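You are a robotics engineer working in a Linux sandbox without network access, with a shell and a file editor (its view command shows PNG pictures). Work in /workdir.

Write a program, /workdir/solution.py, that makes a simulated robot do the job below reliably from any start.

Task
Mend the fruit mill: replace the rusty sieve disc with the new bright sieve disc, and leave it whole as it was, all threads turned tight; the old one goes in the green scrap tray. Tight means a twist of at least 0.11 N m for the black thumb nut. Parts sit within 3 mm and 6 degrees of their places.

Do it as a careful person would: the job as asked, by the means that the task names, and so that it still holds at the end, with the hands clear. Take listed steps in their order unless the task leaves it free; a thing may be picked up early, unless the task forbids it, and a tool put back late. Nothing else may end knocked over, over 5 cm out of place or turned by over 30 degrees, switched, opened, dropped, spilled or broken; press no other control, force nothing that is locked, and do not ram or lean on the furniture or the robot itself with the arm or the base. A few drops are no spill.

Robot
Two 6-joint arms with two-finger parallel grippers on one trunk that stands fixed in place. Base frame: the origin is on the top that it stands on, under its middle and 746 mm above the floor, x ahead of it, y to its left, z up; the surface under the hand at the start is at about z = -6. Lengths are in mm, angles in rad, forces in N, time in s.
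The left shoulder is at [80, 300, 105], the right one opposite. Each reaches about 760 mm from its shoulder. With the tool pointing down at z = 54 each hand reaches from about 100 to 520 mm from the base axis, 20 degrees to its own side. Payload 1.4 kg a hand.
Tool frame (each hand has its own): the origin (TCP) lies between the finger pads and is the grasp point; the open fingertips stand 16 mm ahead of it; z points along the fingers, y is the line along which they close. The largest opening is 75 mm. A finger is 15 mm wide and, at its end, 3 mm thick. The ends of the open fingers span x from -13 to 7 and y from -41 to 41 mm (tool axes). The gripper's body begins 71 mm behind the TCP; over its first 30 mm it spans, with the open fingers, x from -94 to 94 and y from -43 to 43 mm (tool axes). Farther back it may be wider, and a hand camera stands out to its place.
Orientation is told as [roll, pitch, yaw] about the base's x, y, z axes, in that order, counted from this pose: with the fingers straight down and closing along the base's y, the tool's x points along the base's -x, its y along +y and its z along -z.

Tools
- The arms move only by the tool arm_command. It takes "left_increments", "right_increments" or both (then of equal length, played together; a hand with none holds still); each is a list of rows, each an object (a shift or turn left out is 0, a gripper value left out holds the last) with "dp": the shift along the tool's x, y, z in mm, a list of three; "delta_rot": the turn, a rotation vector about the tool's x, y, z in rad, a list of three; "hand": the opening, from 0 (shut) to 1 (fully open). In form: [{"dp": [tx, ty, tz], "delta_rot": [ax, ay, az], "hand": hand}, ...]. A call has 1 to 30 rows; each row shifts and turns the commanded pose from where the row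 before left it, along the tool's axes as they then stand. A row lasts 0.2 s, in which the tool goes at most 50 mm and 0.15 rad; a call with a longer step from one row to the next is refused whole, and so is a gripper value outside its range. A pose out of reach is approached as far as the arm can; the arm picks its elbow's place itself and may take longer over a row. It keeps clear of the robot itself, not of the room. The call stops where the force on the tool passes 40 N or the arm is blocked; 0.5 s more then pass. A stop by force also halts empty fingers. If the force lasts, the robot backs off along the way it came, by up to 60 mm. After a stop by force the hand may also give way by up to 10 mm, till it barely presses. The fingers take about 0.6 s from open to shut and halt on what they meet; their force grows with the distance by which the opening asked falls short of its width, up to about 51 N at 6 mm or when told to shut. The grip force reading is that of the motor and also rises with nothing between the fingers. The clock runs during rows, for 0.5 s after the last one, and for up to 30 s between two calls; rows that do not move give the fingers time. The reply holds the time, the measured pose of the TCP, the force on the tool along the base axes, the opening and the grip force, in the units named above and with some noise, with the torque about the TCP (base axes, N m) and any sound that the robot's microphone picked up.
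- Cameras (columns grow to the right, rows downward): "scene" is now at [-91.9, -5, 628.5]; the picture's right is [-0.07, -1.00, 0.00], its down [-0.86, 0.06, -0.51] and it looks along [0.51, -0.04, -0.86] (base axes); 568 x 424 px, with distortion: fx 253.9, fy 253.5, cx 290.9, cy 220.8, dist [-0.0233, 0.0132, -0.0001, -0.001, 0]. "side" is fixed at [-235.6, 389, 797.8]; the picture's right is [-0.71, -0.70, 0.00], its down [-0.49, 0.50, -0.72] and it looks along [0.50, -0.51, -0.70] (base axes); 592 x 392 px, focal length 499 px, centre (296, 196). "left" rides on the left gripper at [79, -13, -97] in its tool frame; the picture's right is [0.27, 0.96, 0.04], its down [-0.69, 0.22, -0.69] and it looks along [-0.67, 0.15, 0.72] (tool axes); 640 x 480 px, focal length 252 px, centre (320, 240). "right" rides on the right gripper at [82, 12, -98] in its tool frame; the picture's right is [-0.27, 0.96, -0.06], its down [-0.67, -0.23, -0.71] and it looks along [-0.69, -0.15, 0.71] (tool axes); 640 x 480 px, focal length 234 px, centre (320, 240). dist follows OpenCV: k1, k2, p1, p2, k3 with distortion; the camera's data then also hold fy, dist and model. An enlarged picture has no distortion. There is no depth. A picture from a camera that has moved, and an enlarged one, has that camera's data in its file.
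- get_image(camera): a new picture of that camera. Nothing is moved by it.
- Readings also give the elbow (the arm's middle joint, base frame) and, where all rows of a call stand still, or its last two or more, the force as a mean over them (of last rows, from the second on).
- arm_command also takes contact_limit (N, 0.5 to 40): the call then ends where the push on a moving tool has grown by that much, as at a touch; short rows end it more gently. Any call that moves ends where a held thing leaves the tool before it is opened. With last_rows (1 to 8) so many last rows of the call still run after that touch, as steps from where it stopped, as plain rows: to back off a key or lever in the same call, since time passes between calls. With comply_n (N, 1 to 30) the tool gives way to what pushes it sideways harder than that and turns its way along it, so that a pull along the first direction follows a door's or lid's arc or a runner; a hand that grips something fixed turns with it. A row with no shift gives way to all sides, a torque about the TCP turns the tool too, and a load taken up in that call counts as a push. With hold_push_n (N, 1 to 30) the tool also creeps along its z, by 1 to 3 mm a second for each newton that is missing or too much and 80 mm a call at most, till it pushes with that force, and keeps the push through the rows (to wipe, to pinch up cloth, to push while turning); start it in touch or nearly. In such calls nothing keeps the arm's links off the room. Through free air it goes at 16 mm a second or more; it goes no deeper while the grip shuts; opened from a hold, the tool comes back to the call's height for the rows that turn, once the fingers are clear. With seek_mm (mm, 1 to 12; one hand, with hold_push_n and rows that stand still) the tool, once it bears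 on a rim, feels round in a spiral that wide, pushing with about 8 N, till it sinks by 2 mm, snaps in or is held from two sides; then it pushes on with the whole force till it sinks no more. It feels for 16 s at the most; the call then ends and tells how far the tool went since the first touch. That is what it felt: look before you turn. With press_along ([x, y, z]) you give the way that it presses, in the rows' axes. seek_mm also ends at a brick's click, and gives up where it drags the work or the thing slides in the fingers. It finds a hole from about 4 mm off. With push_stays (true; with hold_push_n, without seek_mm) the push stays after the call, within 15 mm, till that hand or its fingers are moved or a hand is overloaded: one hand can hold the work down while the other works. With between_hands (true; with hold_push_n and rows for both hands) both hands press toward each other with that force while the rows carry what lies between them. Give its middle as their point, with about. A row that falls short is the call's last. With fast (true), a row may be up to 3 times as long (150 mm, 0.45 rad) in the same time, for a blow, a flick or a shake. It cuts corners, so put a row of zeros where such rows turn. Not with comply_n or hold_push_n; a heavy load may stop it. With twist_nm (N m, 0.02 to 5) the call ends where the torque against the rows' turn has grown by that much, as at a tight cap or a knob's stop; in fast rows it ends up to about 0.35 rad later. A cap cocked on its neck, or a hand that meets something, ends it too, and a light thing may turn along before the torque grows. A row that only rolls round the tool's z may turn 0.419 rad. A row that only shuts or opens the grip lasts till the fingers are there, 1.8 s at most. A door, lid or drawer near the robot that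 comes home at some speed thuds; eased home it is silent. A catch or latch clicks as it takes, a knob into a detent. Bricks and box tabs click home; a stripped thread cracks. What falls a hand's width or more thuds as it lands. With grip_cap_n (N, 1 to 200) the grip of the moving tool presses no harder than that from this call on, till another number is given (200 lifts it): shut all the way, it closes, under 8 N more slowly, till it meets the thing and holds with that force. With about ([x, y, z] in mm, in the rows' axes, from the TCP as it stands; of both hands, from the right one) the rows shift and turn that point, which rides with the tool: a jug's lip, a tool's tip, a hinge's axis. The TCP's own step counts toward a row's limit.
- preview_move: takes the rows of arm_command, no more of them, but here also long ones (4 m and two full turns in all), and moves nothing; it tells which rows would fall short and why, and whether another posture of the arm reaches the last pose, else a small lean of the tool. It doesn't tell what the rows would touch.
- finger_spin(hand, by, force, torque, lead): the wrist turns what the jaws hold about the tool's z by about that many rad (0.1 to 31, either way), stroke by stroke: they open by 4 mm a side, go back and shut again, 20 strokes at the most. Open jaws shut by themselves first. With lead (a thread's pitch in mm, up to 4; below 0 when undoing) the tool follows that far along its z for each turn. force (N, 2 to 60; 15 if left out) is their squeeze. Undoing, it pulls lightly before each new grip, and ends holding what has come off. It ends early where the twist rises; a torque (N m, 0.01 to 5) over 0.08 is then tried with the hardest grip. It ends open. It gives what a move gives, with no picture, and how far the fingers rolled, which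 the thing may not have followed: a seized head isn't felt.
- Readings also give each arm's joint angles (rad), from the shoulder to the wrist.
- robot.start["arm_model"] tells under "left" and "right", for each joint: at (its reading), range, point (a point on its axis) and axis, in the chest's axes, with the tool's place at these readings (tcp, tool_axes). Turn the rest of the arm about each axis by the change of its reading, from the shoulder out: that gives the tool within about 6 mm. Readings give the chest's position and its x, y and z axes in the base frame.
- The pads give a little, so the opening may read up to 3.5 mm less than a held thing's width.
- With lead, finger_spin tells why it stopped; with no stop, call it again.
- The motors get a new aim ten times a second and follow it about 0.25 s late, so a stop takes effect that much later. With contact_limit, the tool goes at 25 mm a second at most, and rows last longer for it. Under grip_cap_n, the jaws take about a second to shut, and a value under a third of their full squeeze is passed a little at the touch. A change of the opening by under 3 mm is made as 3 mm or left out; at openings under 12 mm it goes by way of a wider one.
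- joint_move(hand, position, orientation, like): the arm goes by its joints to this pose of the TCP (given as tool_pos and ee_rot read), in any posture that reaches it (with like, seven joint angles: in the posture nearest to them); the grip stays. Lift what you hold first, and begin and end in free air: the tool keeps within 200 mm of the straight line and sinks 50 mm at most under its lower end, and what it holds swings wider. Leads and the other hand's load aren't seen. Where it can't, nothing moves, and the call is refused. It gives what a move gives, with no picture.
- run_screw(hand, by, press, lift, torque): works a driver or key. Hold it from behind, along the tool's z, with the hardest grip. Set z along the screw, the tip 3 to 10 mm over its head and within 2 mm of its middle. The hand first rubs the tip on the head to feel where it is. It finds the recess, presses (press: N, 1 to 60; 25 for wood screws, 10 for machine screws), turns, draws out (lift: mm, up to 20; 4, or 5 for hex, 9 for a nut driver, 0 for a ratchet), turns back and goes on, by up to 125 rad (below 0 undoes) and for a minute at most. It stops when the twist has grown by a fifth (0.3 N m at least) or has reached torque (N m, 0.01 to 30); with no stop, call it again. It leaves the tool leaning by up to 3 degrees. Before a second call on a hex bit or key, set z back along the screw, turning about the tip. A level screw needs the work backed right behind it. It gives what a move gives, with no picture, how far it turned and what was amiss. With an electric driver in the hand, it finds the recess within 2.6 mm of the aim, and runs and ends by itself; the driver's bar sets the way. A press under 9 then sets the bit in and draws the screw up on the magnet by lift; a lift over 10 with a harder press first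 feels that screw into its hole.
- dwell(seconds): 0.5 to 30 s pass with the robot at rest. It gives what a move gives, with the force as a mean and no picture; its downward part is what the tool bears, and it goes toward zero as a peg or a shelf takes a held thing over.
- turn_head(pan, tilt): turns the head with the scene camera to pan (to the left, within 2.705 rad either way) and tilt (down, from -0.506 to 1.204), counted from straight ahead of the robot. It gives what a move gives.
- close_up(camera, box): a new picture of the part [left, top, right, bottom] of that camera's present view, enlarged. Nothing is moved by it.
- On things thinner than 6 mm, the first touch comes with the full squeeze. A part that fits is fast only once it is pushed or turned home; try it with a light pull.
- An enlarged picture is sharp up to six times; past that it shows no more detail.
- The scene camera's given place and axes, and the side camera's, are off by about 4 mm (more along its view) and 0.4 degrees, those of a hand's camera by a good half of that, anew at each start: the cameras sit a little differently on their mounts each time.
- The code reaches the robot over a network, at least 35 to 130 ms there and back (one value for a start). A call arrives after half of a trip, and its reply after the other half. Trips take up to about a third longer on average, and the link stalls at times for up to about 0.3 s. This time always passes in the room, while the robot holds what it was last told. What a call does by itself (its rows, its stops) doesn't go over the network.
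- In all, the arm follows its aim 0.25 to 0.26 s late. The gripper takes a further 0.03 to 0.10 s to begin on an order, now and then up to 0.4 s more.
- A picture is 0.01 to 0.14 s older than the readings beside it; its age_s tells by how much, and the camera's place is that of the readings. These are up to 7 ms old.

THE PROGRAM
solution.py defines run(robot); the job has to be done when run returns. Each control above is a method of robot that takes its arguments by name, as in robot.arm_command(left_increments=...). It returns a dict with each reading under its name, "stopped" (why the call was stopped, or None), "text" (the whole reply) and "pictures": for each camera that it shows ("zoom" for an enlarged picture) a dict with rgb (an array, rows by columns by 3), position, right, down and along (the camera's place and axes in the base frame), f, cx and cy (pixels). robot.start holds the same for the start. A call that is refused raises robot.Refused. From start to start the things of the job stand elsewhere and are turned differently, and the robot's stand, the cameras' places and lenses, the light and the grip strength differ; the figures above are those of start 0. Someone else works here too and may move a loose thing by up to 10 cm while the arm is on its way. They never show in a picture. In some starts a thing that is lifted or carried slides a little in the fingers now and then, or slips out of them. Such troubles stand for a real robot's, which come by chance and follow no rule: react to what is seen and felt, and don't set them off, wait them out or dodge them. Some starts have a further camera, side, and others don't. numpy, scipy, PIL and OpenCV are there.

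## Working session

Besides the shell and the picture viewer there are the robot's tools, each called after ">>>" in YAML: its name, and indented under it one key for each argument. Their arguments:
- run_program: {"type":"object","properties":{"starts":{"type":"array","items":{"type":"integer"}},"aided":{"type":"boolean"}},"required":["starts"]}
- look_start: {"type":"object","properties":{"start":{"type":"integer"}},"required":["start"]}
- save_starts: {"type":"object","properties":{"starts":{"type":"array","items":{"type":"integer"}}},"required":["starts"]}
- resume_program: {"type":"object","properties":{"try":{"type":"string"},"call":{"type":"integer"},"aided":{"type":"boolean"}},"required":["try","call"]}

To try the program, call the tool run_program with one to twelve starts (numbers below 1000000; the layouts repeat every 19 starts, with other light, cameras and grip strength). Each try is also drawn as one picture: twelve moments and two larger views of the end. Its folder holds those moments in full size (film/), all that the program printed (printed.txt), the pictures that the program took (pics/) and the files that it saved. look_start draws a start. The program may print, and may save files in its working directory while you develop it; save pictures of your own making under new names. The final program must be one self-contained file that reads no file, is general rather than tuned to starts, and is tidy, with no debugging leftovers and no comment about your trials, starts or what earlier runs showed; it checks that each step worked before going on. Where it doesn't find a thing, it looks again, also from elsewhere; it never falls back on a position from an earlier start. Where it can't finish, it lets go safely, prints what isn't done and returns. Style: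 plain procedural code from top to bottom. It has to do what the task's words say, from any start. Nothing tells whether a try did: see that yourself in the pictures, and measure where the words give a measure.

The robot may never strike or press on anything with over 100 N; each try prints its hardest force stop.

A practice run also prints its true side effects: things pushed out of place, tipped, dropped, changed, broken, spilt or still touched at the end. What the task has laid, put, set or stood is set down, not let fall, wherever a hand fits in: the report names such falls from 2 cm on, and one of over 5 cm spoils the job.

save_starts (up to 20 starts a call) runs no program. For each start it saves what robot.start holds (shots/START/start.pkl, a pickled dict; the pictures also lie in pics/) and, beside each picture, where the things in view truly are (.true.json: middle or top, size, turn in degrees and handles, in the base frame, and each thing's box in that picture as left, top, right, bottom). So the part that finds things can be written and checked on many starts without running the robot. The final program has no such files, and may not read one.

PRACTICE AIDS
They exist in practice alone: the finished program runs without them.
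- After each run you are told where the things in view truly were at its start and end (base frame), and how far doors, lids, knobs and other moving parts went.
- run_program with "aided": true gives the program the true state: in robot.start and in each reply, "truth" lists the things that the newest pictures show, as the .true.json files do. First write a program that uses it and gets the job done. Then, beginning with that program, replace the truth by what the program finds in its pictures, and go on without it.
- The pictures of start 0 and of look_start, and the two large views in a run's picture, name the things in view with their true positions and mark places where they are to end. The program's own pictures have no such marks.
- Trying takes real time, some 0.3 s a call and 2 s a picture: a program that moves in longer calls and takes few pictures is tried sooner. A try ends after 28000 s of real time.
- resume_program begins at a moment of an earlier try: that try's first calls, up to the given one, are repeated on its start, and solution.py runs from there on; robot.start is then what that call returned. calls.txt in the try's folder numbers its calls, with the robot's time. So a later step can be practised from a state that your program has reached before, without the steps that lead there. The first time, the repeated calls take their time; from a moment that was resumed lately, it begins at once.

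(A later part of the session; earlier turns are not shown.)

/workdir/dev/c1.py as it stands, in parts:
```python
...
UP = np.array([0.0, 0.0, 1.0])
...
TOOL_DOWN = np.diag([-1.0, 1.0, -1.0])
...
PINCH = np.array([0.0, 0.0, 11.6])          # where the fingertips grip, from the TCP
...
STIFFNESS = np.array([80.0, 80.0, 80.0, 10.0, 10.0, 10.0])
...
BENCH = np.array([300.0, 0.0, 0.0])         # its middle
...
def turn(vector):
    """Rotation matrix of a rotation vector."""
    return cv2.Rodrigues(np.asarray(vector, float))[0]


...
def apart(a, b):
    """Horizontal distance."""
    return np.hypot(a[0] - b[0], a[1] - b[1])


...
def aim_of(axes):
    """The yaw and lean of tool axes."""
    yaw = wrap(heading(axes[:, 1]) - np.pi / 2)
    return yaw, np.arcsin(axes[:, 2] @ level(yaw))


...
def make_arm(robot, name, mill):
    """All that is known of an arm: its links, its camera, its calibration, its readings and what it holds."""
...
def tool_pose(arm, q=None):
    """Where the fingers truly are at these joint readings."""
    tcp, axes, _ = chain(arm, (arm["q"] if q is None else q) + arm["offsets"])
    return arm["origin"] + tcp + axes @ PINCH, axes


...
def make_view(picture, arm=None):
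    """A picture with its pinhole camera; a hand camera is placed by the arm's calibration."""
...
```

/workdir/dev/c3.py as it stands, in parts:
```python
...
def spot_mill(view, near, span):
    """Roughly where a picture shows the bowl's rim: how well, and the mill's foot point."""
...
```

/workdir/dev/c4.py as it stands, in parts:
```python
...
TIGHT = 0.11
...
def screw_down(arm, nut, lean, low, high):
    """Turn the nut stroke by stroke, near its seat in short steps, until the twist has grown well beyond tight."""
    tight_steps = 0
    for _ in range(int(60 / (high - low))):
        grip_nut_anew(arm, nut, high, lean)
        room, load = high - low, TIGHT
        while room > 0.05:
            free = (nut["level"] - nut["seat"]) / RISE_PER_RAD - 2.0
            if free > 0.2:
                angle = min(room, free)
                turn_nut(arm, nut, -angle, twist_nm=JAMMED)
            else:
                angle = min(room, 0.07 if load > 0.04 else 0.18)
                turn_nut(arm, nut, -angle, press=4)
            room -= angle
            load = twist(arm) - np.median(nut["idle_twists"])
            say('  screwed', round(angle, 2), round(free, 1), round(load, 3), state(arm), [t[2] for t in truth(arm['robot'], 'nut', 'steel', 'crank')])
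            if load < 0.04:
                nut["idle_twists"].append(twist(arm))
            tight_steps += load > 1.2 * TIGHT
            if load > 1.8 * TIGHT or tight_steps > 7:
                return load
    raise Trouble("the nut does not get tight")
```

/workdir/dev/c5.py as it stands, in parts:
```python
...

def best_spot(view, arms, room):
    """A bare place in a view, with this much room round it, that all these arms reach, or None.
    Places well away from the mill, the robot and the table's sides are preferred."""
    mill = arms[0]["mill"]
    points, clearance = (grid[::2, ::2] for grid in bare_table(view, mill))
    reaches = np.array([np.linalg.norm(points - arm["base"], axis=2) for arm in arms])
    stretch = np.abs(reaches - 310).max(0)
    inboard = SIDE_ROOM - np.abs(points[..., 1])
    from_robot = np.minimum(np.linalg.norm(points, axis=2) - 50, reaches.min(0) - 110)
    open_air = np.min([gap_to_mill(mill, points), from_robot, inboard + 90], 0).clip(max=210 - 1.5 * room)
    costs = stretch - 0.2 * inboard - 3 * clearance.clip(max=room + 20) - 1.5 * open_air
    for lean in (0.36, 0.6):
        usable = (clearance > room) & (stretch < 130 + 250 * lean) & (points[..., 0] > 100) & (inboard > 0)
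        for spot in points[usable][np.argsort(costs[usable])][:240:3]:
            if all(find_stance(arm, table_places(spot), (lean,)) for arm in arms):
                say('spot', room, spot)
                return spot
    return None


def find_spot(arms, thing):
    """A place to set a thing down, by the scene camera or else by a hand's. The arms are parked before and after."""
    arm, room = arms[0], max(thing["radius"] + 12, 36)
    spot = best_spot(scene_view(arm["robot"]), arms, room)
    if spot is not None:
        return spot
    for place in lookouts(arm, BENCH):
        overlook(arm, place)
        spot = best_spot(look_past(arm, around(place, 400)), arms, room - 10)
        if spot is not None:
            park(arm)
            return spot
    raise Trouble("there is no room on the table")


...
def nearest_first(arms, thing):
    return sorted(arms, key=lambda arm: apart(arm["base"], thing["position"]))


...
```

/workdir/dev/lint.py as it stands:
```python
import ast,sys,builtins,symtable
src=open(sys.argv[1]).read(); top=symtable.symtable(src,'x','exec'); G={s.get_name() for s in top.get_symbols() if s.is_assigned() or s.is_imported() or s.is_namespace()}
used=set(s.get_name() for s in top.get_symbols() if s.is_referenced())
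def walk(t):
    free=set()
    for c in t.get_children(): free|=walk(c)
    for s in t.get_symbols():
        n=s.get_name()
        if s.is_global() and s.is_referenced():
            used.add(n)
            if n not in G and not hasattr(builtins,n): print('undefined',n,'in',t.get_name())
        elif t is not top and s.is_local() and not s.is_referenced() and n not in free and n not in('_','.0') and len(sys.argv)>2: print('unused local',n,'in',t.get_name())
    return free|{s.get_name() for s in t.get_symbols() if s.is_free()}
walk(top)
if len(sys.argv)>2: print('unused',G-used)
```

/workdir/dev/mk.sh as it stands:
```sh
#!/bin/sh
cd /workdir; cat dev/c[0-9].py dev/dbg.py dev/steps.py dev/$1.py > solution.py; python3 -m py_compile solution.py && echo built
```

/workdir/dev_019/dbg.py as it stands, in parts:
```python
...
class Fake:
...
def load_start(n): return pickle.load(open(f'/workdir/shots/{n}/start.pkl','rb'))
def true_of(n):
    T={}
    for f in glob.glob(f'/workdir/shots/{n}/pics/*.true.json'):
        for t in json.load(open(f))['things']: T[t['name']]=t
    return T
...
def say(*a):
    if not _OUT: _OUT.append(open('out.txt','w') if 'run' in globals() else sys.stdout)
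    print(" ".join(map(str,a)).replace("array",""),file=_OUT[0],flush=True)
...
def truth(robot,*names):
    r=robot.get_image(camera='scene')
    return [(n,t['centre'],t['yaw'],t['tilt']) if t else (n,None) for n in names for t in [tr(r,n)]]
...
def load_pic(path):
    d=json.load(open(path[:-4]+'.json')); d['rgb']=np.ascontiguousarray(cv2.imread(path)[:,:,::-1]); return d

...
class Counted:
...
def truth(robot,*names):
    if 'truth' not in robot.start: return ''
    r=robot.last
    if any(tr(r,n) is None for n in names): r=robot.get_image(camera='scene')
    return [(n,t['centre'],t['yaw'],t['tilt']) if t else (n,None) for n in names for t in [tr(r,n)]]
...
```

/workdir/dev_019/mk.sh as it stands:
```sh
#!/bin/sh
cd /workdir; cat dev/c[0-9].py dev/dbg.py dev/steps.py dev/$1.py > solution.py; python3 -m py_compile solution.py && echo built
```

View /workdir/runs/046_start2027/film.png

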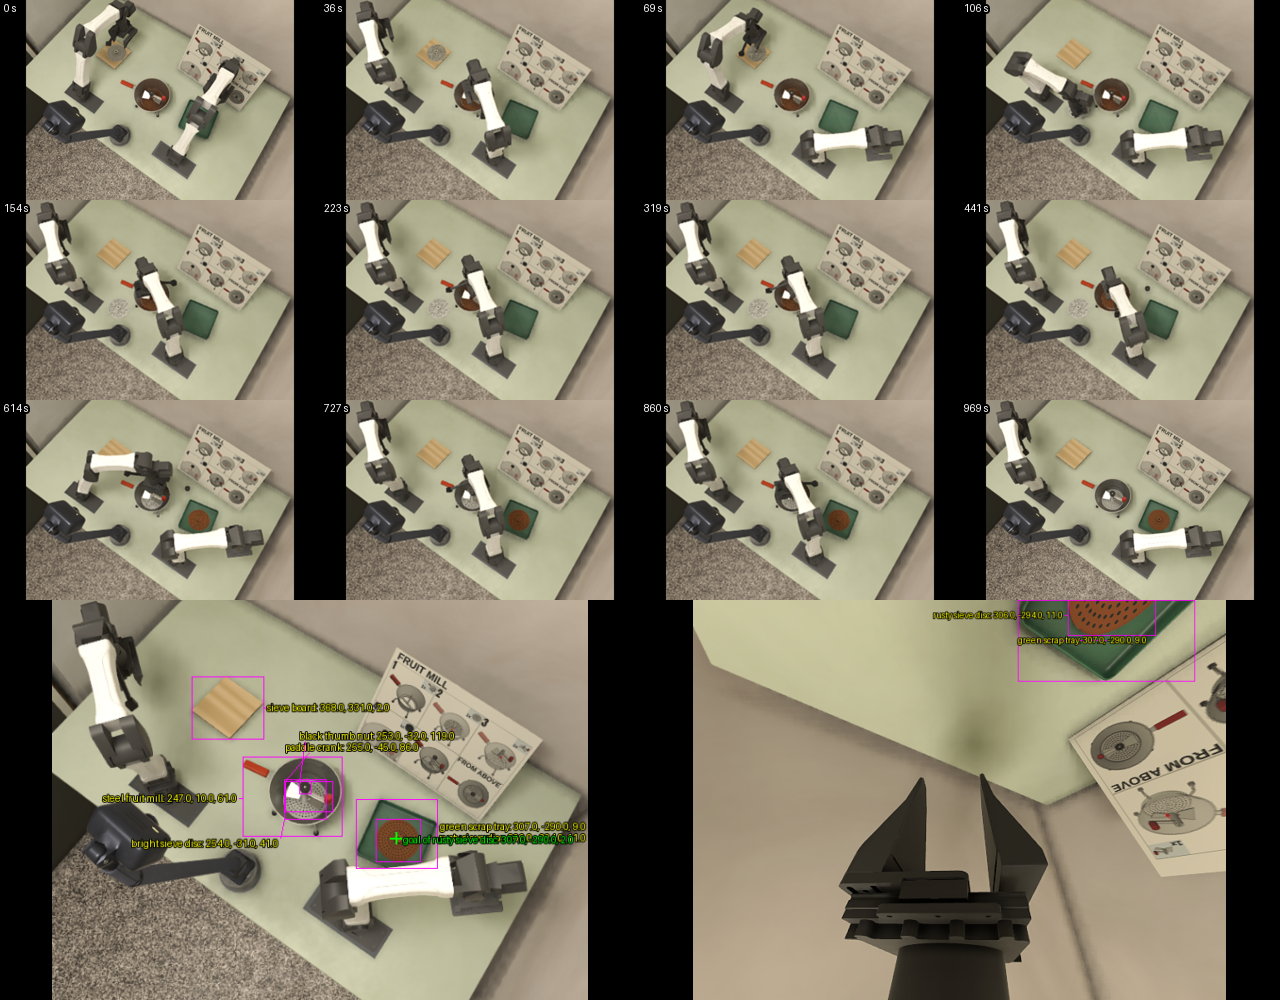

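```bash
cd /workdir && cat dev/dbg.py; echo ------; cat dev/steps.py; echo -----; cat dev/final.py; echo ----; cat dev/e22.py
```

```text
import pickle, json, glob, sys
np.set_printoptions(precision=2,suppress=True,linewidth=220,legacy="1.25")
class Fake:
    def __init__(s,start): s.start=start
def load_start(n): return pickle.load(open(f'/workdir/shots/{n}/start.pkl','rb'))
def true_of(n):
    T={}
    for f in glob.glob(f'/workdir/shots/{n}/pics/*.true.json'):
        for t in json.load(open(f))['things']: T[t['name']]=t
    return T
def overlay(view,items,s=1,gamma=1):
    im=cv2.resize(view['rgb'][:,:,::-1],None,fx=s,fy=s,interpolation=cv2.INTER_CUBIC)
    if gamma!=1: im=(255*(im/255.)**gamma).astype(np.uint8)
    for it in items:
        o,p,R=it[:3]; m=it[3] if len(it)>3 else None
        if callable(o): o=o(view,p,R)
        for k,u in enumerate(drawn(view,o,p,R)[0]):
            if abs(u).max()<5000: cv2.circle(im,(int((u[0]*s-.5)*16),int((u[1]*s-.5)*16)),14,(0,255,0) if m is None or m[k] else (255,0,255),-1,cv2.LINE_AA,4)
    return im
_OUT=[]
def say(*a):
    if not _OUT: _OUT.append(open('out.txt','w') if 'run' in globals() else sys.stdout)
    print(" ".join(map(str,a)).replace("array",""),file=_OUT[0],flush=True)
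def tr(r,name):
    for t in r['truth']:
        if name in t['name']: return t
def truth(robot,*names):
    r=robot.get_image(camera='scene')
    return [(n,t['centre'],t['yaw'],t['tilt']) if t else (n,None) for n in names for t in [tr(r,n)]]
def state(arm):
    r=arm['reply'];h=arm['name']
    return f"t{r['time']} p{tool_pose(arm)[0]} lag{np.round((arm['command']-arm['q'])*1000).astype(int)} F{r[h+'_wrist_force']} T{r[h+'_ft_torque']} w{arm['width']} g{r[h+'_grip_force']}"+''.join(' |'+l for l in r['text'].split('\n') if 'sound' in l or 'heard' in l)
def load_pic(path):
    d=json.load(open(path[:-4]+'.json')); d['rgb']=np.ascontiguousarray(cv2.imread(path)[:,:,::-1]); return d

class _P(pickle.Pickler):
    def persistent_id(s,o):
        if isinstance(o,Counted): return 'robot'
        if callable(o) and getattr(o,'__name__','').startswith('fit_'): return o.__name__
def dump(o,path): 
    with open(path,'wb') as f: _P(f).dump(o)
def undump(path,robot=None):
    u=pickle.Unpickler(open(path,'rb')); 
    class U(pickle.Unpickler):
        def persistent_load(s,k): return robot if k=='robot' else globals()[k]
    return U(open(path,'rb')).load()
class Counted:
    def __init__(s,robot,n=0): s.r=robot; s.n=n; s.start=robot.start; s.Refused=robot.Refused; s.last=robot.start
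    def __getattr__(s,k):
        f=getattr(s.r,k)
        def g(**kw):
            s.n+=1; s.last=dict(dict(time=s.last['time']),**f(**kw))
            for l in s.last['text'].split('\n'):
                if any(w in l for w in('sound','heard','thud','click','crack')): say('SOUND',s.n,l)
            return s.last
        return g
def truth(robot,*names):
    if 'truth' not in robot.start: return ''
    r=robot.last
    if any(tr(r,n) is None for n in names): r=robot.get_image(camera='scene')
    return [(n,t['centre'],t['yaw'],t['tilt']) if t else (n,None) for n in names for t in [tr(r,n)]]
def debug_sight(arm,thing,view,seen,span):
    n=getattr(arm['robot'],'n',0)
    say(f"   sight#{n} {thing['name']} span{span}",view.get('n'),'NONE' if seen is None else (seen[0]-thing['position'],np.degrees(turn_vector(seen[1]@thing['axes'].T)).round(1)))
    v={k:x for k,x in view.items() if k not in('rgb','image','hidden')}
    v['jpg']=cv2.imencode('.png',view['rgb'])[1]; v['hid']=cv2.imencode('.png',view['hidden'])[1]
    dump((v,thing,span,seen,tool_pose(arm,view['q']),arm['width'],arm['mill']),f"s{n:04d}_{thing['name'].split()[0]}.pkl")
def load_sight(path):
    v,*rest=undump(path); v['rgb']=cv2.imdecode(v['jpg'],1); v['hidden']=cv2.imdecode(v['hid'],0)
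    v['image']=cv2.GaussianBlur(v['rgb'].astype(np.float32),(0,0),0.8); return (v,*rest)
def run_steps(robot,steps,resume=None,until=None):
    import traceback
    robot=Counted(robot); S=dict(robot=robot); first=0
    if resume:
        S=undump(resume,robot); robot.n=S['calls']; first=[f.__name__ for f in steps].index(S['step'])+1
    for f in steps[first:]:
        say('==',f.__name__,robot.n,robot.last['time'])
        try: f(S)
        except Exception as e:
            say(traceback.format_exc()); print('FAILED',f.__name__,e); S['calls']=robot.n; dump(S,'ck_failed.pkl'); return
        S['step']=f.__name__; S['calls']=robot.n; dump(S,f'ck_{f.__name__}.pkl')
        if f.__name__==until: break
    say('== end',robot.n,robot.last['time'])
------
def s_setup(S):
    robot=S['robot']; mill=dict(name="mill",position=BENCH,handle=0.0,lost=False)
    arms=[make_arm(robot,h,mill) for h in('left','right')]
    old,new,crank,nut=make_parts()
    scene=get_bearings(arms,mill,crank)
    share,middle=spot_tray(scene)
    tray=dict(name="scrap tray",position=middle)
    if share<0.5: park(search(sorted(arms,key=lambda a:apart(a['base'],tray['position'])),seek_tray,tray))
    worker,holder=sorted(arms,key=lambda a:apart(a['base'],tray['position']))
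    new['position']=holder['base']+[270,0,0]
    table=bare_table(scene,mill); relay=find_spot(arms,table,70)
    turner=min(arms,key=lambda a:apart(a['base'],mill['position']))
    spot=find_spot([turner],without(table,relay,70),40); say('spots',relay,spot,turner['name'])
    S.update(mill=mill,old=old,new=new,crank=crank,nut=nut,worker=worker,holder=holder,turner=turner,tray=tray,relay=relay,spot=spot,table=without(table,spot,25))
def s_relay(S):
    attempt(move_to_spot,search([S['holder'],S['worker']],seek,S['new']),S['new'],S['relay']); say(truth(S['robot'],'bright'))
def s_unscrew(S):
    attempt(take_nut_off,S['turner'],S['nut'],S['spot']); say(truth(S['robot'],'nut'))
def s_crankoff(S): attempt(lift_crank,S['holder'],S['crank'])
def s_scrap(S): attempt(scrap,S['worker'],S['old'],S['tray']); say(truth(S['robot'],'rusty','tray'))
def s_newdisc(S): attempt(put_disc_in,S['worker'],S['new'],S['table']); say(truth(S['robot'],'bright','steel'))
def s_crankon(S): attempt(put_crank_back,S['holder'],S['crank']); say(truth(S['robot'],'crank','steel'))
def s_nuton(S): attempt(put_nut_back,S['turner'],S['nut']); say(truth(S['robot'],'nut','steel'))
STEPS=[s_setup,s_relay,s_unscrew,s_crankoff,s_scrap,s_newdisc,s_crankon,s_nuton]
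-----
import glob,re
src=''.join(open(f).read() for f in sorted(glob.glob('/workdir/dev/c[0-9].py')))
out=[l for l in src.split('\n') if not re.match(r"\s*(say\(|debug_sight\(|view\['n'\])",l)]
open('/workdir/solution.py','w').write('\n'.join(out))
----
FULL=[False]
def shut_on(arm, thing):
    grip(arm, 0 if FULL[0] else thing["width"] - 7, thing["squeeze"])
    if not has_width_of(arm, thing):
        raise Trouble(f"the fingers missed the {thing['name']}")
    note_hold(arm, thing); say('HOLD full' if FULL[0] else 'HOLD narrow',thing['held'][0],arm['width'],arm['reply'][arm['name']+'_grip_force'])
def run(robot):
    robot=Counted(robot)
    mill = dict(name="mill", position=BENCH, handle=0.0, lost=False)
    arms = [make_arm(robot, name, mill) for name in ("left", "right")]
    rusty, bright, crank, nut = make_parts()
    get_bearings(arms, mill, crank); holder=arms[0]; turner = nearest_first(arms, mill)[0]
    FULL[0]=True
    attempt(take_nut_off, turner, nut, find_spot([turner], nut))
    for k in range(8):
        FULL[0]=k%4 in (0,3)
        attempt(lift_crank,holder,crank)
        if not holder['holds']: print('lost',k); return
        attempt(put_crank_back,holder,crank)
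```

```bash
cd /workdir && grep -n "say(" dev/c5.py dev/c4.py | grep -i -E "twist|load|nut" | head; cat > dev/e24.py <<'EOF'
_run=run
_twist=twist
_seen=[0]
def twist(arm):
    t=_twist(arm); r=arm['robot']
    if r.n!=_seen[0] and arm['holds'] and arm['holds']['level']<114.6:
        reply=arm['reply']
        say('TW',r.n,round(t,3),'read',reply[arm['name']+'_ft_torque'],'give',round(STIFFNESS[5]*(arm['q'][5]-arm['command'][5]),3),'F',reply[arm['name']+'_wrist_force'],'yaw',round(np.degrees(aim_of(tool_pose(arm)[1])[0]),1),'w',arm['width'],reply[arm['name']+'_grip_force'],truth(r,'nut','steel','crank'))
        _seen[0]=r.n
    return t
def run(robot):
    robot=Counted(robot); _run(robot); say('== end',robot.n,robot.last['time'])
EOF
dev/mk.sh e24
```

```text
dev/c5.py:89:            say('RETRY', trouble, truth(arm['robot'], 'nut', 'crank', 'rusty', 'bright', 'steel'))
dev/c5.py:251:    say('  started', round(twist(arm), 3), state(arm))
dev/c4.py:343:    say('  pulled', tool_pose(arm)[0] - position, truth(arm['robot'], 'nut', 'steel'))
dev/c4.py:350:    say('  loosen', round(twist(arm), 3), state(arm))
dev/c4.py:379:            say('  screwed', round(angle, 2), round(free, 1), round(load, 3), state(arm), [t[2] for t in truth(arm['robot'], 'nut', 'steel', 'crank')])
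built
```

>>> run_program:
  starts: [2027]
  aided: true

```text
start 2027: the program ran to its end; ended at 996 s after 475 calls; force stops 0; side effects: none; picture: runs/047_start2027/film.png
truly, at the start (base frame, mm): steel fruit mill middle [247.0, 15.0, 61.0], turned -81.0 degrees; bright sieve disc middle [378.0, 317.0, 16.0], turned -32.0 degrees; paddle crank middle [256.0, -40.0, 86.0], turned -81.0 degrees; black thumb nut middle [254.0, -27.0, 121.0], turned -122.0 degrees; rusty sieve disc middle [254.0, -27.0, 41.0], turned -81.0 degrees; scrap top [307.0, -290.0, 2.0], turned -80.0 degrees; sieve board middle [368.0, 331.0, 2.0], turned -93.0 degrees; green scrap tray middle [307.0, -290.0, 9.0], turned -80.0 degrees; fruit mill leaflet middle [583.0, -245.0, 130.0], turned -93.0 degrees
truly, at the end (base frame, mm): steel fruit mill middle [246.0, 9.0, 61.0], turned -84.0 degrees; bright sieve disc middle [251.0, -32.0, 41.0], turned 175.0 degrees; paddle crank middle [253.0, -45.0, 86.0], turned -79.0 degrees; black thumb nut middle [250.0, -33.0, 119.0], turned -28.0 degrees; rusty sieve disc middle [307.0, -295.0, 11.0], turned -157.0 degrees; scrap top [307.0, -290.0, 2.0], turned -80.0 degrees; green scrap tray middle [307.0, -290.0, 9.0], turned -80.0 degrees; sieve board middle [368.0, 331.0, 2.0], turned -93.0 degrees
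The mill is mended; its nut was turned tight with about 0.30 N m.
```

```bash
cd /workdir && grep -E "^TW|loosen|started" runs/047_start2027/out.txt | cut -c1-330 | sed -e "s/'//g" | tail -40
```

```text
  loosen -0.117 t150.1 p[252.04 -29.25 124.26] lag[  1  15  11   7  13 -13] F[-1.2, 2.3, 4.8] T[-0.15, -0.01, -0.11] w26.9 g22.1
  started 0.088 t703.0 p[254.22 -30.54 128.6 ] lag[ 0  9  5 10 -6 13] F[1.3, 0.4, 3.0] T[-0.16, 0.2, 0.05] w26.6 g21.1
TW 434 0.112 read [0.07, 0.11, 0.11] give -0.116 F [0.1, -1.7, -0.1] yaw -13.6 w 26.9 22.3 [(nut, [250.0, -33.0, 119.0], 102.0, 0), (steel, [246.0, 9.0, 61.0], -84.0, 0), (crank, [253.0, -45.0, 86.0], -79.0, 2)]
TW 435 0.112 read [0.02, 0.11, 0.11] give -0.118 F [-1.4, -2.3, 1.7] yaw -23.0 w 26.9 21.4 [(nut, [250.0, -33.0, 119.0], 92.0, 0), (steel, [246.0, 9.0, 61.0], -84.0, 0), (crank, [253.0, -45.0, 86.0], -79.0, 2)]
TW 436 0.119 read [-0.05, 0.1, 0.11] give -0.13 F [-0.5, -1.1, 2.9] yaw -29.1 w 26.9 21.6 [(nut, [250.0, -33.0, 119.0], 86.0, 0), (steel, [246.0, 9.0, 61.0], -84.0, 0), (crank, [253.0, -45.0, 86.0], -79.0, 2)]
TW 445 0.076 read [0.06, -0.03, 0.04] give -0.115 F [-0.5, -0.8, 2.2] yaw 136.7 w 26.9 21.8 [(nut, [250.0, -33.0, 119.0], 82.0, 0), (steel, [246.0, 9.0, 61.0], -84.0, 0), (crank, [253.0, -45.0, 86.0], -79.0, 2)]
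TW 446 0.101 read [0.03, 0.02, 0.06] give -0.145 F [-0.9, -0.7, 3.4] yaw 127.2 w 26.9 22.4 [(nut, [250.0, -33.0, 119.0], 73.0, 0), (steel, [246.0, 9.0, 61.0], -84.0, 0), (crank, [253.0, -45.0, 86.0], -79.0, 2)]
TW 447 0.123 read [0.06, 0.03, 0.12] give -0.129 F [1.7, 0.5, 3.3] yaw 117.6 w 26.9 21.9 [(nut, [250.0, -33.0, 119.0], 63.0, 0), (steel, [246.0, 9.0, 61.0], -84.0, 0), (crank, [253.0, -45.0, 86.0], -79.0, 2)]
TW 448 0.132 read [0.0, 0.15, 0.1] give -0.169 F [0.2, 0.4, 2.8] yaw 108.2 w 26.9 21.5 [(nut, [250.0, -33.0, 119.0], 54.0, 0), (steel, [246.0, 9.0, 61.0], -84.0, 0), (crank, [253.0, -45.0, 86.0], -79.0, 2)]
TW 449 0.097 read [-0.06, 0.23, 0.06] give -0.138 F [1.5, -0.8, 2.6] yaw 98.8 w 26.9 21.5 [(nut, [250.0, -33.0, 119.0], 45.0, 0), (steel, [246.0, 9.0, 61.0], -84.0, 0), (crank, [253.0, -45.0, 86.0], -79.0, 2)]
TW 450 0.124 read [-0.06, 0.24, 0.08] give -0.173 F [0.0, -0.3, 2.8] yaw 89.5 w 26.9 22.0 [(nut, [250.0, -33.0, 119.0], 36.0, 0), (steel, [246.0, 9.0, 61.0], -84.0, 0), (crank, [253.0, -45.0, 86.0], -79.0, 2)]
TW 451 0.101 read [-0.03, 0.16, 0.06] give -0.148 F [-0.3, -0.6, 1.3] yaw 80.2 w 26.9 21.9 [(nut, [250.0, -33.0, 119.0], 26.0, 0), (steel, [246.0, 9.0, 61.0], -84.0, 0), (crank, [253.0, -45.0, 86.0], -79.0, 2)]
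TW 452 0.126 read [-0.02, 0.07, 0.09] give -0.169 F [0.1, -0.4, 2.7] yaw 70.9 w 26.9 21.5 [(nut, [250.0, -33.0, 119.0], 17.0, 0), (steel, [246.0, 9.0, 61.0], -84.0, 0), (crank, [253.0, -45.0, 86.0], -79.0, 2)]
TW 453 0.108 read [0.09, 0.16, 0.08] give -0.14 F [-0.2, -0.8, 1.1] yaw 61.6 w 26.9 22.1 [(nut, [250.0, -33.0, 119.0], 8.0, 0), (steel, [246.0, 9.0, 61.0], -84.0, 0), (crank, [253.0, -45.0, 86.0], -79.0, 2)]
TW 454 0.126 read [0.04, 0.0, 0.1] give -0.157 F [1.5, 1.1, 4.9] yaw 52.4 w 26.9 22.0 [(nut, [250.0, -33.0, 119.0], -1.0, 0), (steel, [246.0, 9.0, 61.0], -84.0, 0), (crank, [253.0, -45.0, 86.0], -79.0, 2)]
TW 455 0.205 read [-0.07, 0.16, 0.19] give -0.228 F [-1.0, -2.4, 1.6] yaw 43.5 w 26.9 22.3 [(nut, [250.0, -33.0, 119.0], -10.0, 0), (steel, [246.0, 9.0, 61.0], -84.0, 0), (crank, [253.0, -45.0, 86.0], -79.0, 2)]
TW 456 0.188 read [0.12, 0.2, 0.18] give -0.202 F [0.6, -1.7, 2.1] yaw 40.9 w 26.9 22.4 [(nut, [250.0, -33.0, 119.0], -13.0, 0), (steel, [246.0, 9.0, 61.0], -84.0, 0), (crank, [253.0, -45.0, 86.0], -79.0, 2)]
TW 457 0.206 read [0.04, 0.22, 0.17] give -0.251 F [1.2, 0.3, 4.0] yaw 38.5 w 26.9 22.6 [(nut, [250.0, -33.0, 119.0], -15.0, 0), (steel, [246.0, 9.0, 61.0], -84.0, 0), (crank, [253.0, -45.0, 86.0], -79.0, 2)]
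TW 458 0.21 read [-0.01, 0.18, 0.17] give -0.259 F [0.0, -2.5, 0.6] yaw 36.2 w 26.9 22.4 [(nut, [250.0, -33.0, 119.0], -17.0, 0), (steel, [246.0, 9.0, 61.0], -84.0, 0), (crank, [253.0, -45.0, 86.0], -79.0, 2)]
TW 459 0.257 read [0.01, 0.2, 0.23] give -0.294 F [-1.2, -2.6, 1.3] yaw 34.0 w 26.9 21.9 [(nut, [250.0, -33.0, 119.0], -19.0, 0), (steel, [246.0, 9.0, 61.0], -84.0, 0), (crank, [253.0, -45.0, 86.0], -79.0, 2)]
TW 460 0.229 read [-0.05, 0.15, 0.18] give -0.288 F [-1.4, -1.7, 0.9] yaw 31.9 w 26.9 22.3 [(nut, [250.0, -33.0, 119.0], -21.0, 0), (steel, [246.0, 9.0, 61.0], -84.0, 0), (crank, [253.0, -45.0, 86.0], -79.0, 2)]
TW 461 0.271 read [0.02, 0.15, 0.26] give -0.292 F [-0.9, -3.4, 1.2] yaw 29.8 w 26.9 22.3 [(nut, [250.0, -33.0, 119.0], -23.0, 0), (steel, [246.0, 9.0, 61.0], -84.0, 0), (crank, [253.0, -45.0, 86.0], -79.0, 2)]
TW 462 0.258 read [0.04, 0.16, 0.24] give -0.287 F [-0.4, -1.6, 2.1] yaw 27.6 w 26.9 22.5 [(nut, [250.0, -33.0, 119.0], -25.0, 0), (steel, [246.0, 9.0, 61.0], -84.0, 0), (crank, [253.0, -45.0, 86.0], -79.0, 2)]
TW 463 0.274 read [-0.05, 0.13, 0.26] give -0.298 F [-0.5, -1.6, 2.6] yaw 25.5 w 26.9 22.3 [(nut, [250.0, -33.0, 119.0], -27.0, 0), (steel, [246.0, 9.0, 61.0], -84.0, 0), (crank, [253.0, -45.0, 86.0], -79.0, 2)]
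TW 464 0.293 read [0.11, 0.18, 0.26] give -0.337 F [0.2, -2.5, 2.0] yaw 23.7 w 26.9 21.8 [(nut, [250.0, -33.0, 119.0], -28.0, 0), (steel, [246.0, 9.0, 61.0], -84.0, 0), (crank, [253.0, -45.0, 86.0], -79.0, 2)]
TW 465 0.241 read [0.14, 0.11, 0.2] give -0.293 F [0.6, -1.9, 3.2] yaw 21.5 w 26.9 21.6 [(nut, [250.0, -33.0, 119.0], -28.0, 0), (steel, [246.0, 9.0, 61.0], -84.0, 0), (crank, [253.0, -45.0, 86.0], -79.0, 2)]
TW 466 0.198 read [0.12, 0.09, 0.19] give -0.214 F [-2.4, -4.4, -0.1] yaw 18.9 w 26.9 20.6 [(nut, [250.0, -33.0, 119.0], -28.0, 0), (steel, [246.0, 9.0, 61.0], -84.0, 0), (crank, [253.0, -45.0, 86.0], -79.0, 2)]
TW 467 0.227 read [0.14, 0.09, 0.18] give -0.284 F [-0.2, -1.7, 3.8] yaw 16.8 w 26.6 21.8 [(nut, [250.0, -33.0, 119.0], -28.0, 0), (steel, [246.0, 9.0, 61.0], -84.0, 0), (crank, [253.0, -45.0, 86.0], -79.0, 2)]
TW 468 0.407 read [-0.02, 0.07, 0.42] give -0.409 F [0.4, 0.1, 2.8] yaw 15.3 w 26.6 21.3 [(nut, [250.0, -33.0, 119.0], -28.0, 0), (steel, [246.0, 9.0, 61.0], -84.0, 0), (crank, [253.0, -45.0, 86.0], -79.0, 2)]
```

```bash
cd /workdir && cat > dev/e25.py <<'EOF'
def run(robot):
    robot=Counted(robot); r=robot.start; h='right'
    def show(r): print(r[h+'_ft_torque'][2], r[h+'_gripper_width'], round(np.degrees(r[h+'_ee_rot'][2]),1), [(t[0],t[2]) for t in truth(robot,'nut','steel') if t[1]])
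    show(r)
    for k in range(10):
        axes=Rotation.from_euler('xyz',r[h+'_ee_rot']).as_matrix()@TOOL_DOWN
        r=robot.arm_command(right_increments=[{'delta_rot':(axes.T@(-UP*0.035)).tolist()},{},{}],about=PINCH.tolist())
        show(r)
        if r[h+'_ft_torque'][2]>0.42: break
EOF
dev/mk.sh e25
```

```text
built
```

>>> resume_program:
  try: "046_start2027"
  call: 457
  aided: true

```text
start 2027: the program ran to its end; ended at 962 s after 4 calls; force stops 0; side effects: fm nut is still touched; picture: runs/048_start2027/film.png
truly, at the start (base frame, mm): steel fruit mill middle [247.0, 15.0, 61.0], turned -81.0 degrees; bright sieve disc middle [378.0, 317.0, 16.0], turned -32.0 degrees; paddle crank middle [256.0, -40.0, 86.0], turned -81.0 degrees; black thumb nut middle [254.0, -27.0, 121.0], turned -122.0 degrees; rusty sieve disc middle [254.0, -27.0, 41.0], turned -81.0 degrees; scrap top [307.0, -290.0, 2.0], turned -80.0 degrees; sieve board middle [368.0, 331.0, 2.0], turned -93.0 degrees; green scrap tray middle [307.0, -290.0, 9.0], turned -80.0 degrees; fruit mill leaflet middle [583.0, -245.0, 130.0], turned -93.0 degrees
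truly, at the end (base frame, mm): steel fruit mill middle [247.0, 10.0, 61.0], turned -82.0 degrees; bright sieve disc middle [254.0, -31.0, 41.0], turned 176.0 degrees; paddle crank middle [255.0, -45.0, 86.0], turned -82.0 degrees; black thumb nut middle [253.0, -32.0, 119.0], turned -28.0 degrees; rusty sieve disc middle [306.0, -294.0, 11.0], turned -145.0 degrees; scrap top [307.0, -290.0, 2.0], turned -80.0 degrees; green scrap tray middle [307.0, -290.0, 9.0], turned -80.0 degrees; sieve board middle [368.0, 331.0, 2.0], turned -93.0 degrees; fruit mill leaflet middle [583.0, -245.0, 130.0], turned -93.0 degrees
0.23 26.9 22.9 [('nut', -28.0), ('steel', -82.0)]
0.23 26.9 20.7 [('nut', -28.0), ('steel', -82.0)]
0.25 26.6 19.0 [('nut', -28.0), ('steel', -82.0)]
0.34 26.6 17.1 [('nut', -28.0), ('steel', -82.0)]
0.45 26.6 15.7 [('nut', -28.0), ('steel', -82.0)]
```

```bash
cd /workdir && python3 dev/final.py && md5sum solution.py && cat dev/env.py; echo ---; cat dev/t30.py; echo ---; cat dev/t31.py; ls shots | wc -l; python3 - <<'EOF'
import json,glob
d=json.load(open(sorted(glob.glob('/workdir/shots/2/pics/*scene.true.json'))[0]))
for t in d['things']: print(t)
EOF
```

```text
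53db37d7c8090b01e0b4497fcf0f3e4d  solution.py
import sys,glob; sys.path.insert(0,'/workdir/dev')
for _f in sorted(glob.glob('/workdir/dev/c[0-9].py'))+['/workdir/dev/dbg.py']: exec(compile(open(_f).read(),_f,'exec'))
from mo import mont
---
exec(open('/workdir/dev/env.py').read())
say=lambda *a:None
W={}
for d in sorted(glob.glob('/workdir/runs/02[158]_*')):
    n=int(d.split('start')[1])%19
    if n in W: continue
    s=load_start(n); T=true_of(n)
    f=sorted(glob.glob(d+'/pics/*_scene.png'))[1]; p=load_pic(f)
    for key in('position','right','down','along'): p[key]=np.array(p[key])
    v=make_view(p); sc,c=spot_mill(v,BENCH,400)
    mill=dict(position=c,handle=np.radians(T['steel fruit mill']['yaw'])+np.pi)
    arms=[make_arm(Fake(s),h,mill) for h in('left','right')]
    a=best_spot(v,arms,70)
    cv2.fillConvexPoly(v['image'],cv2.convexHull(project(v,around(a,58)).astype(np.int32)),(0,0,255))
    turner=nearest_first(arms,mill)[0]; b=best_spot(v,[turner],36)
    W[n]=(mill,a,b,turner['name'])
for n in sorted(W):
    mill,a,b,t=W[n]; print(n,'mill',mill['position'][:2],round(np.degrees(wrap(mill['handle']))),'handover',a[:2],round(apart(a,mill['position'])),t,b[:2],round(apart(b,mill['position'])))
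pickle.dump(W,open('dev/W.pkl','wb'))
---
exec(open('/workdir/dev/env.py').read())
say=lambda *a:None
import time
from multiprocessing import Pool
W=pickle.load(open('dev/W.pkl','rb'))
def job(n):
    s=load_start(n); T=true_of(n); mill,a,b,t=W[n]
    arms=[make_arm(Fake(s),h,mill) for h in('left','right')]
    rusty,bright,crank,nut=make_parts(); turner=arms[t=='right']
    def gap(p):
        g=[apart(p,mill['position'])-68,np.hypot(p[0],p[1])-50]+[apart(p,x['base'])-50 for x in arms]+[p[0]+60]
        for k in('green scrap tray','sieve board','fruit mill leaflet'):
            if k in T:
                x=T[k]; d=np.abs((p-x['centre'])@turn(UP*np.radians(x['yaw'])))[:2]-np.array(x['size'][:2])/2; g.append(np.linalg.norm(np.maximum(d,0)))
        return min(g)
    out=[n]; tot=[]
    for arm,thing,p in ((arms[1],bright,a),(turner,nut,b)):
        ok=dr=0; B=[]; later=post_places(mill,thing)
        for k in range(16):
            q=p+level(k*np.pi/8)*(60,90)[k%2]
            if gap(q)<thing['radius']: continue
            thing['position']=q
            thing['spot']=p
            if grip_stance(arm,thing,later): ok+=1; continue
            try:
                t0=time.time(); t,g,f=plan_drag(arm,thing,later); dr+=1
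                if len(sys.argv)>1: print('  ',n,thing['name'],q[:2].round(),round(apart(q,mill['position'])),'len',round(apart(t,g)),'off',round(np.degrees(wrap(heading(g-t)-heading(p-q)))),'endgap',round(gap(q+g-t)-thing['radius']),np.round(f,2),round(time.time()-t0,1))
            except Trouble: B.append((*q[:2].round().astype(int).tolist(),round(apart(q,mill['position']))))
        out+=[ok,dr,B,'|']; tot+=[ok,dr,len(B)]
    return out,tot
with Pool(2) as P:
    S=0
    for o,t in P.imap(job,range(19)): print(*o,flush=True); S=S+np.array(t)
print(S)
99
{'name': 'steel fruit mill', 'centre': [263.0, -8.0, 55.0], 'size': [276.0, 192.0, 126.0], 'yaw': -74.0, 'tilt': 0, 'foot_top_z': [-8.0, 118.0], 'box': [210, 161, 316, 238]}
{'name': 'bright sieve disc', 'centre': [302.0, 263.0, 10.0], 'size': [116.0, 116.0, 18.0], 'yaw': 55.0, 'tilt': 0, 'foot_top_z': [1.0, 19.0], 'box': [168, 129, 210, 166]}
{'name': 'paddle crank', 'centre': [278.0, -61.0, 80.0], 'size': [129.0, 40.0, 97.0], 'yaw': -74.0, 'tilt': 1, 'foot_top_z': [31.0, 130.0], 'box': [259, 189, 309, 212]}
{'name': 'black thumb nut', 'centre': [275.0, -49.0, 115.0], 'size': [28.0, 28.0, 14.0], 'yaw': -93.0, 'tilt': 0, 'foot_top_z': [108.0, 122.0], 'box': [273, 185, 284, 197]}
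{'name': 'rusty sieve disc', 'centre': [275.0, -49.0, 35.0], 'size': [116.0, 116.0, 18.0], 'yaw': -74.0, 'tilt': 0, 'foot_top_z': [26.0, 44.0], 'box': [257, 183, 301, 224]}
{'name': 'scrap', 'top': [268.0, -355.0, -4.0], 'size': [164.0, 164.0], 'yaw': -65.0}
{'name': 'fruit mill leaflet', 'centre': [538.0, -318.0, 124.0], 'size': [420.0, 193.0, 265.0], 'yaw': -94.0, 'tilt': 0, 'foot_top_z': [-8.0, 257.0], 'box': [328, 72, 525, 245]}
{'name': 'sieve board', 'centre': [300.0, 254.0, -4.0], 'size': [150.0, 150.0, 9.0], 'yaw': -93.0, 'tilt': 0, 'foot_top_z': [-8.0, 1.0], 'box': [154, 118, 229, 184]}
{'name': 'green scrap tray', 'centre': [268.0, -355.0, 3.0], 'size': [170.0, 170.0, 22.0], 'yaw': -65.0, 'tilt': 0, 'foot_top_z': [-8.0, 14.0], 'box': [350, 232, 413, 300]}
```

```bash
cd /workdir && cat > dev/t35.py <<'EOF'
exec(open('/workdir/dev/env.py').read())
import inspect,re
say=lambda *a:None
src=open('/workdir/dev/c5.py').read()
body=src[src.index('def best_spot'):src.index('def find_spot')]
exec(body.replace('def best_spot','def best_spot2').replace('clearance.clip(max=room + 20)','clearance.clip(max=room + 20) - 1.0 * clearance.clip(max=90)'))
seen=set()
for d in sorted(glob.glob('/workdir/runs/04[56]_*')):
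    n=int(d.split('start')[1])%19
    if n in seen: continue
    seen.add(n)
    s=load_start(n); T=true_of(n)
    fs=sorted(glob.glob(d+'/pics/*_scene.png')); p=load_pic(fs[-1])
    for key in('position','right','down','along'): p[key]=np.array(p[key])
    v=make_view(p); sc,c=spot_mill(v,BENCH,400)
    mill=dict(position=c,handle=np.radians(T['steel fruit mill']['yaw'])+np.pi)
    arms=[make_arm(Fake(s),h,mill) for h in('left','right')]
    turner=nearest_first(arms,mill)[0]
    def gaps(p):
        g=[]
        for k in('fruit mill leaflet','green scrap tray'):
            x=T[k]; d=np.abs((p-x['centre'])@turn(UP*np.radians(x['yaw'])))[:2]-np.array(x['size'][:2])/2; g.append(round(np.linalg.norm(np.maximum(d,0))))
        return g+[round(apart(p,c)-94)]
    a=best_spot(v,[turner],36); b=best_spot2(v,[turner],36)
    print(d[-4:],len(fs),turner['name'][0],a[:2],gaps(a),'|',b[:2],gaps(b))
EOF
python3 dev/t35.py
```

```text
2011 4 r [132. -32.] [341, 236, 100] | [132. -32.] [341, 236, 100]
2012 4 l [324. 400.] [482, 554, 265] | [324. 400.] [482, 554, 265]
2013 4 r [124. -40.] [387, 259, 88] | [124. -40.] [387, 259, 88]
2014 4 r [ 300. -408.] [260, 55, 178] | [ 300. -408.] [260, 55, 178]
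2015 4 r [ 300. -416.] [258, 76, 326] | [ 300. -416.] [258, 76, 326]
2016 4 r [ 388. -256.] [57, 66, 140] | [ 388. -256.] [57, 66, 140]
2017 4 l [332. 448.] [550, 622, 329] | [340. 448.] [548, 622, 330]
2018 4 l [140.  24.] [371, 207, 82] | [140.  24.] [371, 207, 82]
2019 4 r [124. -24.] [413, 278, 88] | [132. -32.] [404, 267, 80]
2020 4 l [372. 304.] [279, 436, 171] | [388. 296.] [265, 428, 166]
2021 5 r [ 292. -408.] [216, 63, 284] | [ 292. -408.] [216, 63, 284]
2022 4 r [ 340. -432.] [248, 71, 275] | [ 340. -432.] [248, 71, 275]
2023 4 l [372. 272.] [243, 419, 167] | [372. 272.] [243, 419, 167]
2024 4 r [ 356. -400.] [183, 77, 307] | [ 348. -408.] [193, 84, 314]
2025 4 r [ 340. -192.] [88, 71, 145] | [ 340. -192.] [88, 71, 145]
2026 4 r [ 380. -416.] [68, 60, 318] | [ 356. -152.] [88, 63, 79]
2027 4 r [ 420. -152.] [71, 59, 112] | [ 420. -152.] [71, 59, 112]
2028 4 r [ 356. -392.] [102, 84, 300] | [ 348. -408.] [111, 99, 312]
2029 4 r [124. 120.] [477, 437, 195] | [124. 120.] [477, 437, 195]
```

```bash
cd /workdir && python3 - <<'EOF'
p='/workdir/dev/c4.py'
s=open(p).read()
def rep(a,b):
    global s
    assert s.count(a)==1,(a,s.count(a)); s=s.replace(a,b)
rep('''    """Turn the nut stroke by stroke, near its seat in short steps, until the twist has grown well beyond tight."""
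    tight_steps = 0
''','''    """Turn the nut stroke by stroke, near its seat in short steps, until the twist has grown well beyond tight.
    Gives the greatest twist that it took."""
    tight_loads = []
''')
rep('''            tight_steps += load > 1.2 * TIGHT
''','''            if load > 1.2 * TIGHT:
                tight_loads.append(load)
''')
rep('''            if load > 1.8 * TIGHT or tight_steps > 7:
                return load
''','''            if load > 1.8 * TIGHT or len(tight_loads) > 7:
                return max(tight_loads)
''')
open(p,'w').write(s)
EOF
python3 dev/final.py && python3 dev/lint.py solution.py && python3 -m py_compile solution.py && diff dev/final_v5.py.txt solution.py; cp solution.py dev/final_v6.py.txt; md5sum solution.py; grep -n -E "say\(|truth|open\(|pickle|debug" solution.py
```

```text
1310,1311c1310,1312
<     """Turn the nut stroke by stroke, near its seat in short steps, until the twist has grown well beyond tight."""
<     tight_steps = 0
---
>     """Turn the nut stroke by stroke, near its seat in short steps, until the twist has grown well beyond tight.
>     Gives the greatest twist that it took."""
>     tight_loads = []
1327,1329c1328,1331
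<             tight_steps += load > 1.2 * TIGHT
<             if load > 1.8 * TIGHT or tight_steps > 7:
<                 return load
---
>             if load > 1.2 * TIGHT:
>                 tight_loads.append(load)
>             if load > 1.8 * TIGHT or len(tight_loads) > 7:
>                 return max(tight_loads)
18b9becab218d1471be97abc986cada7  solution.py
```

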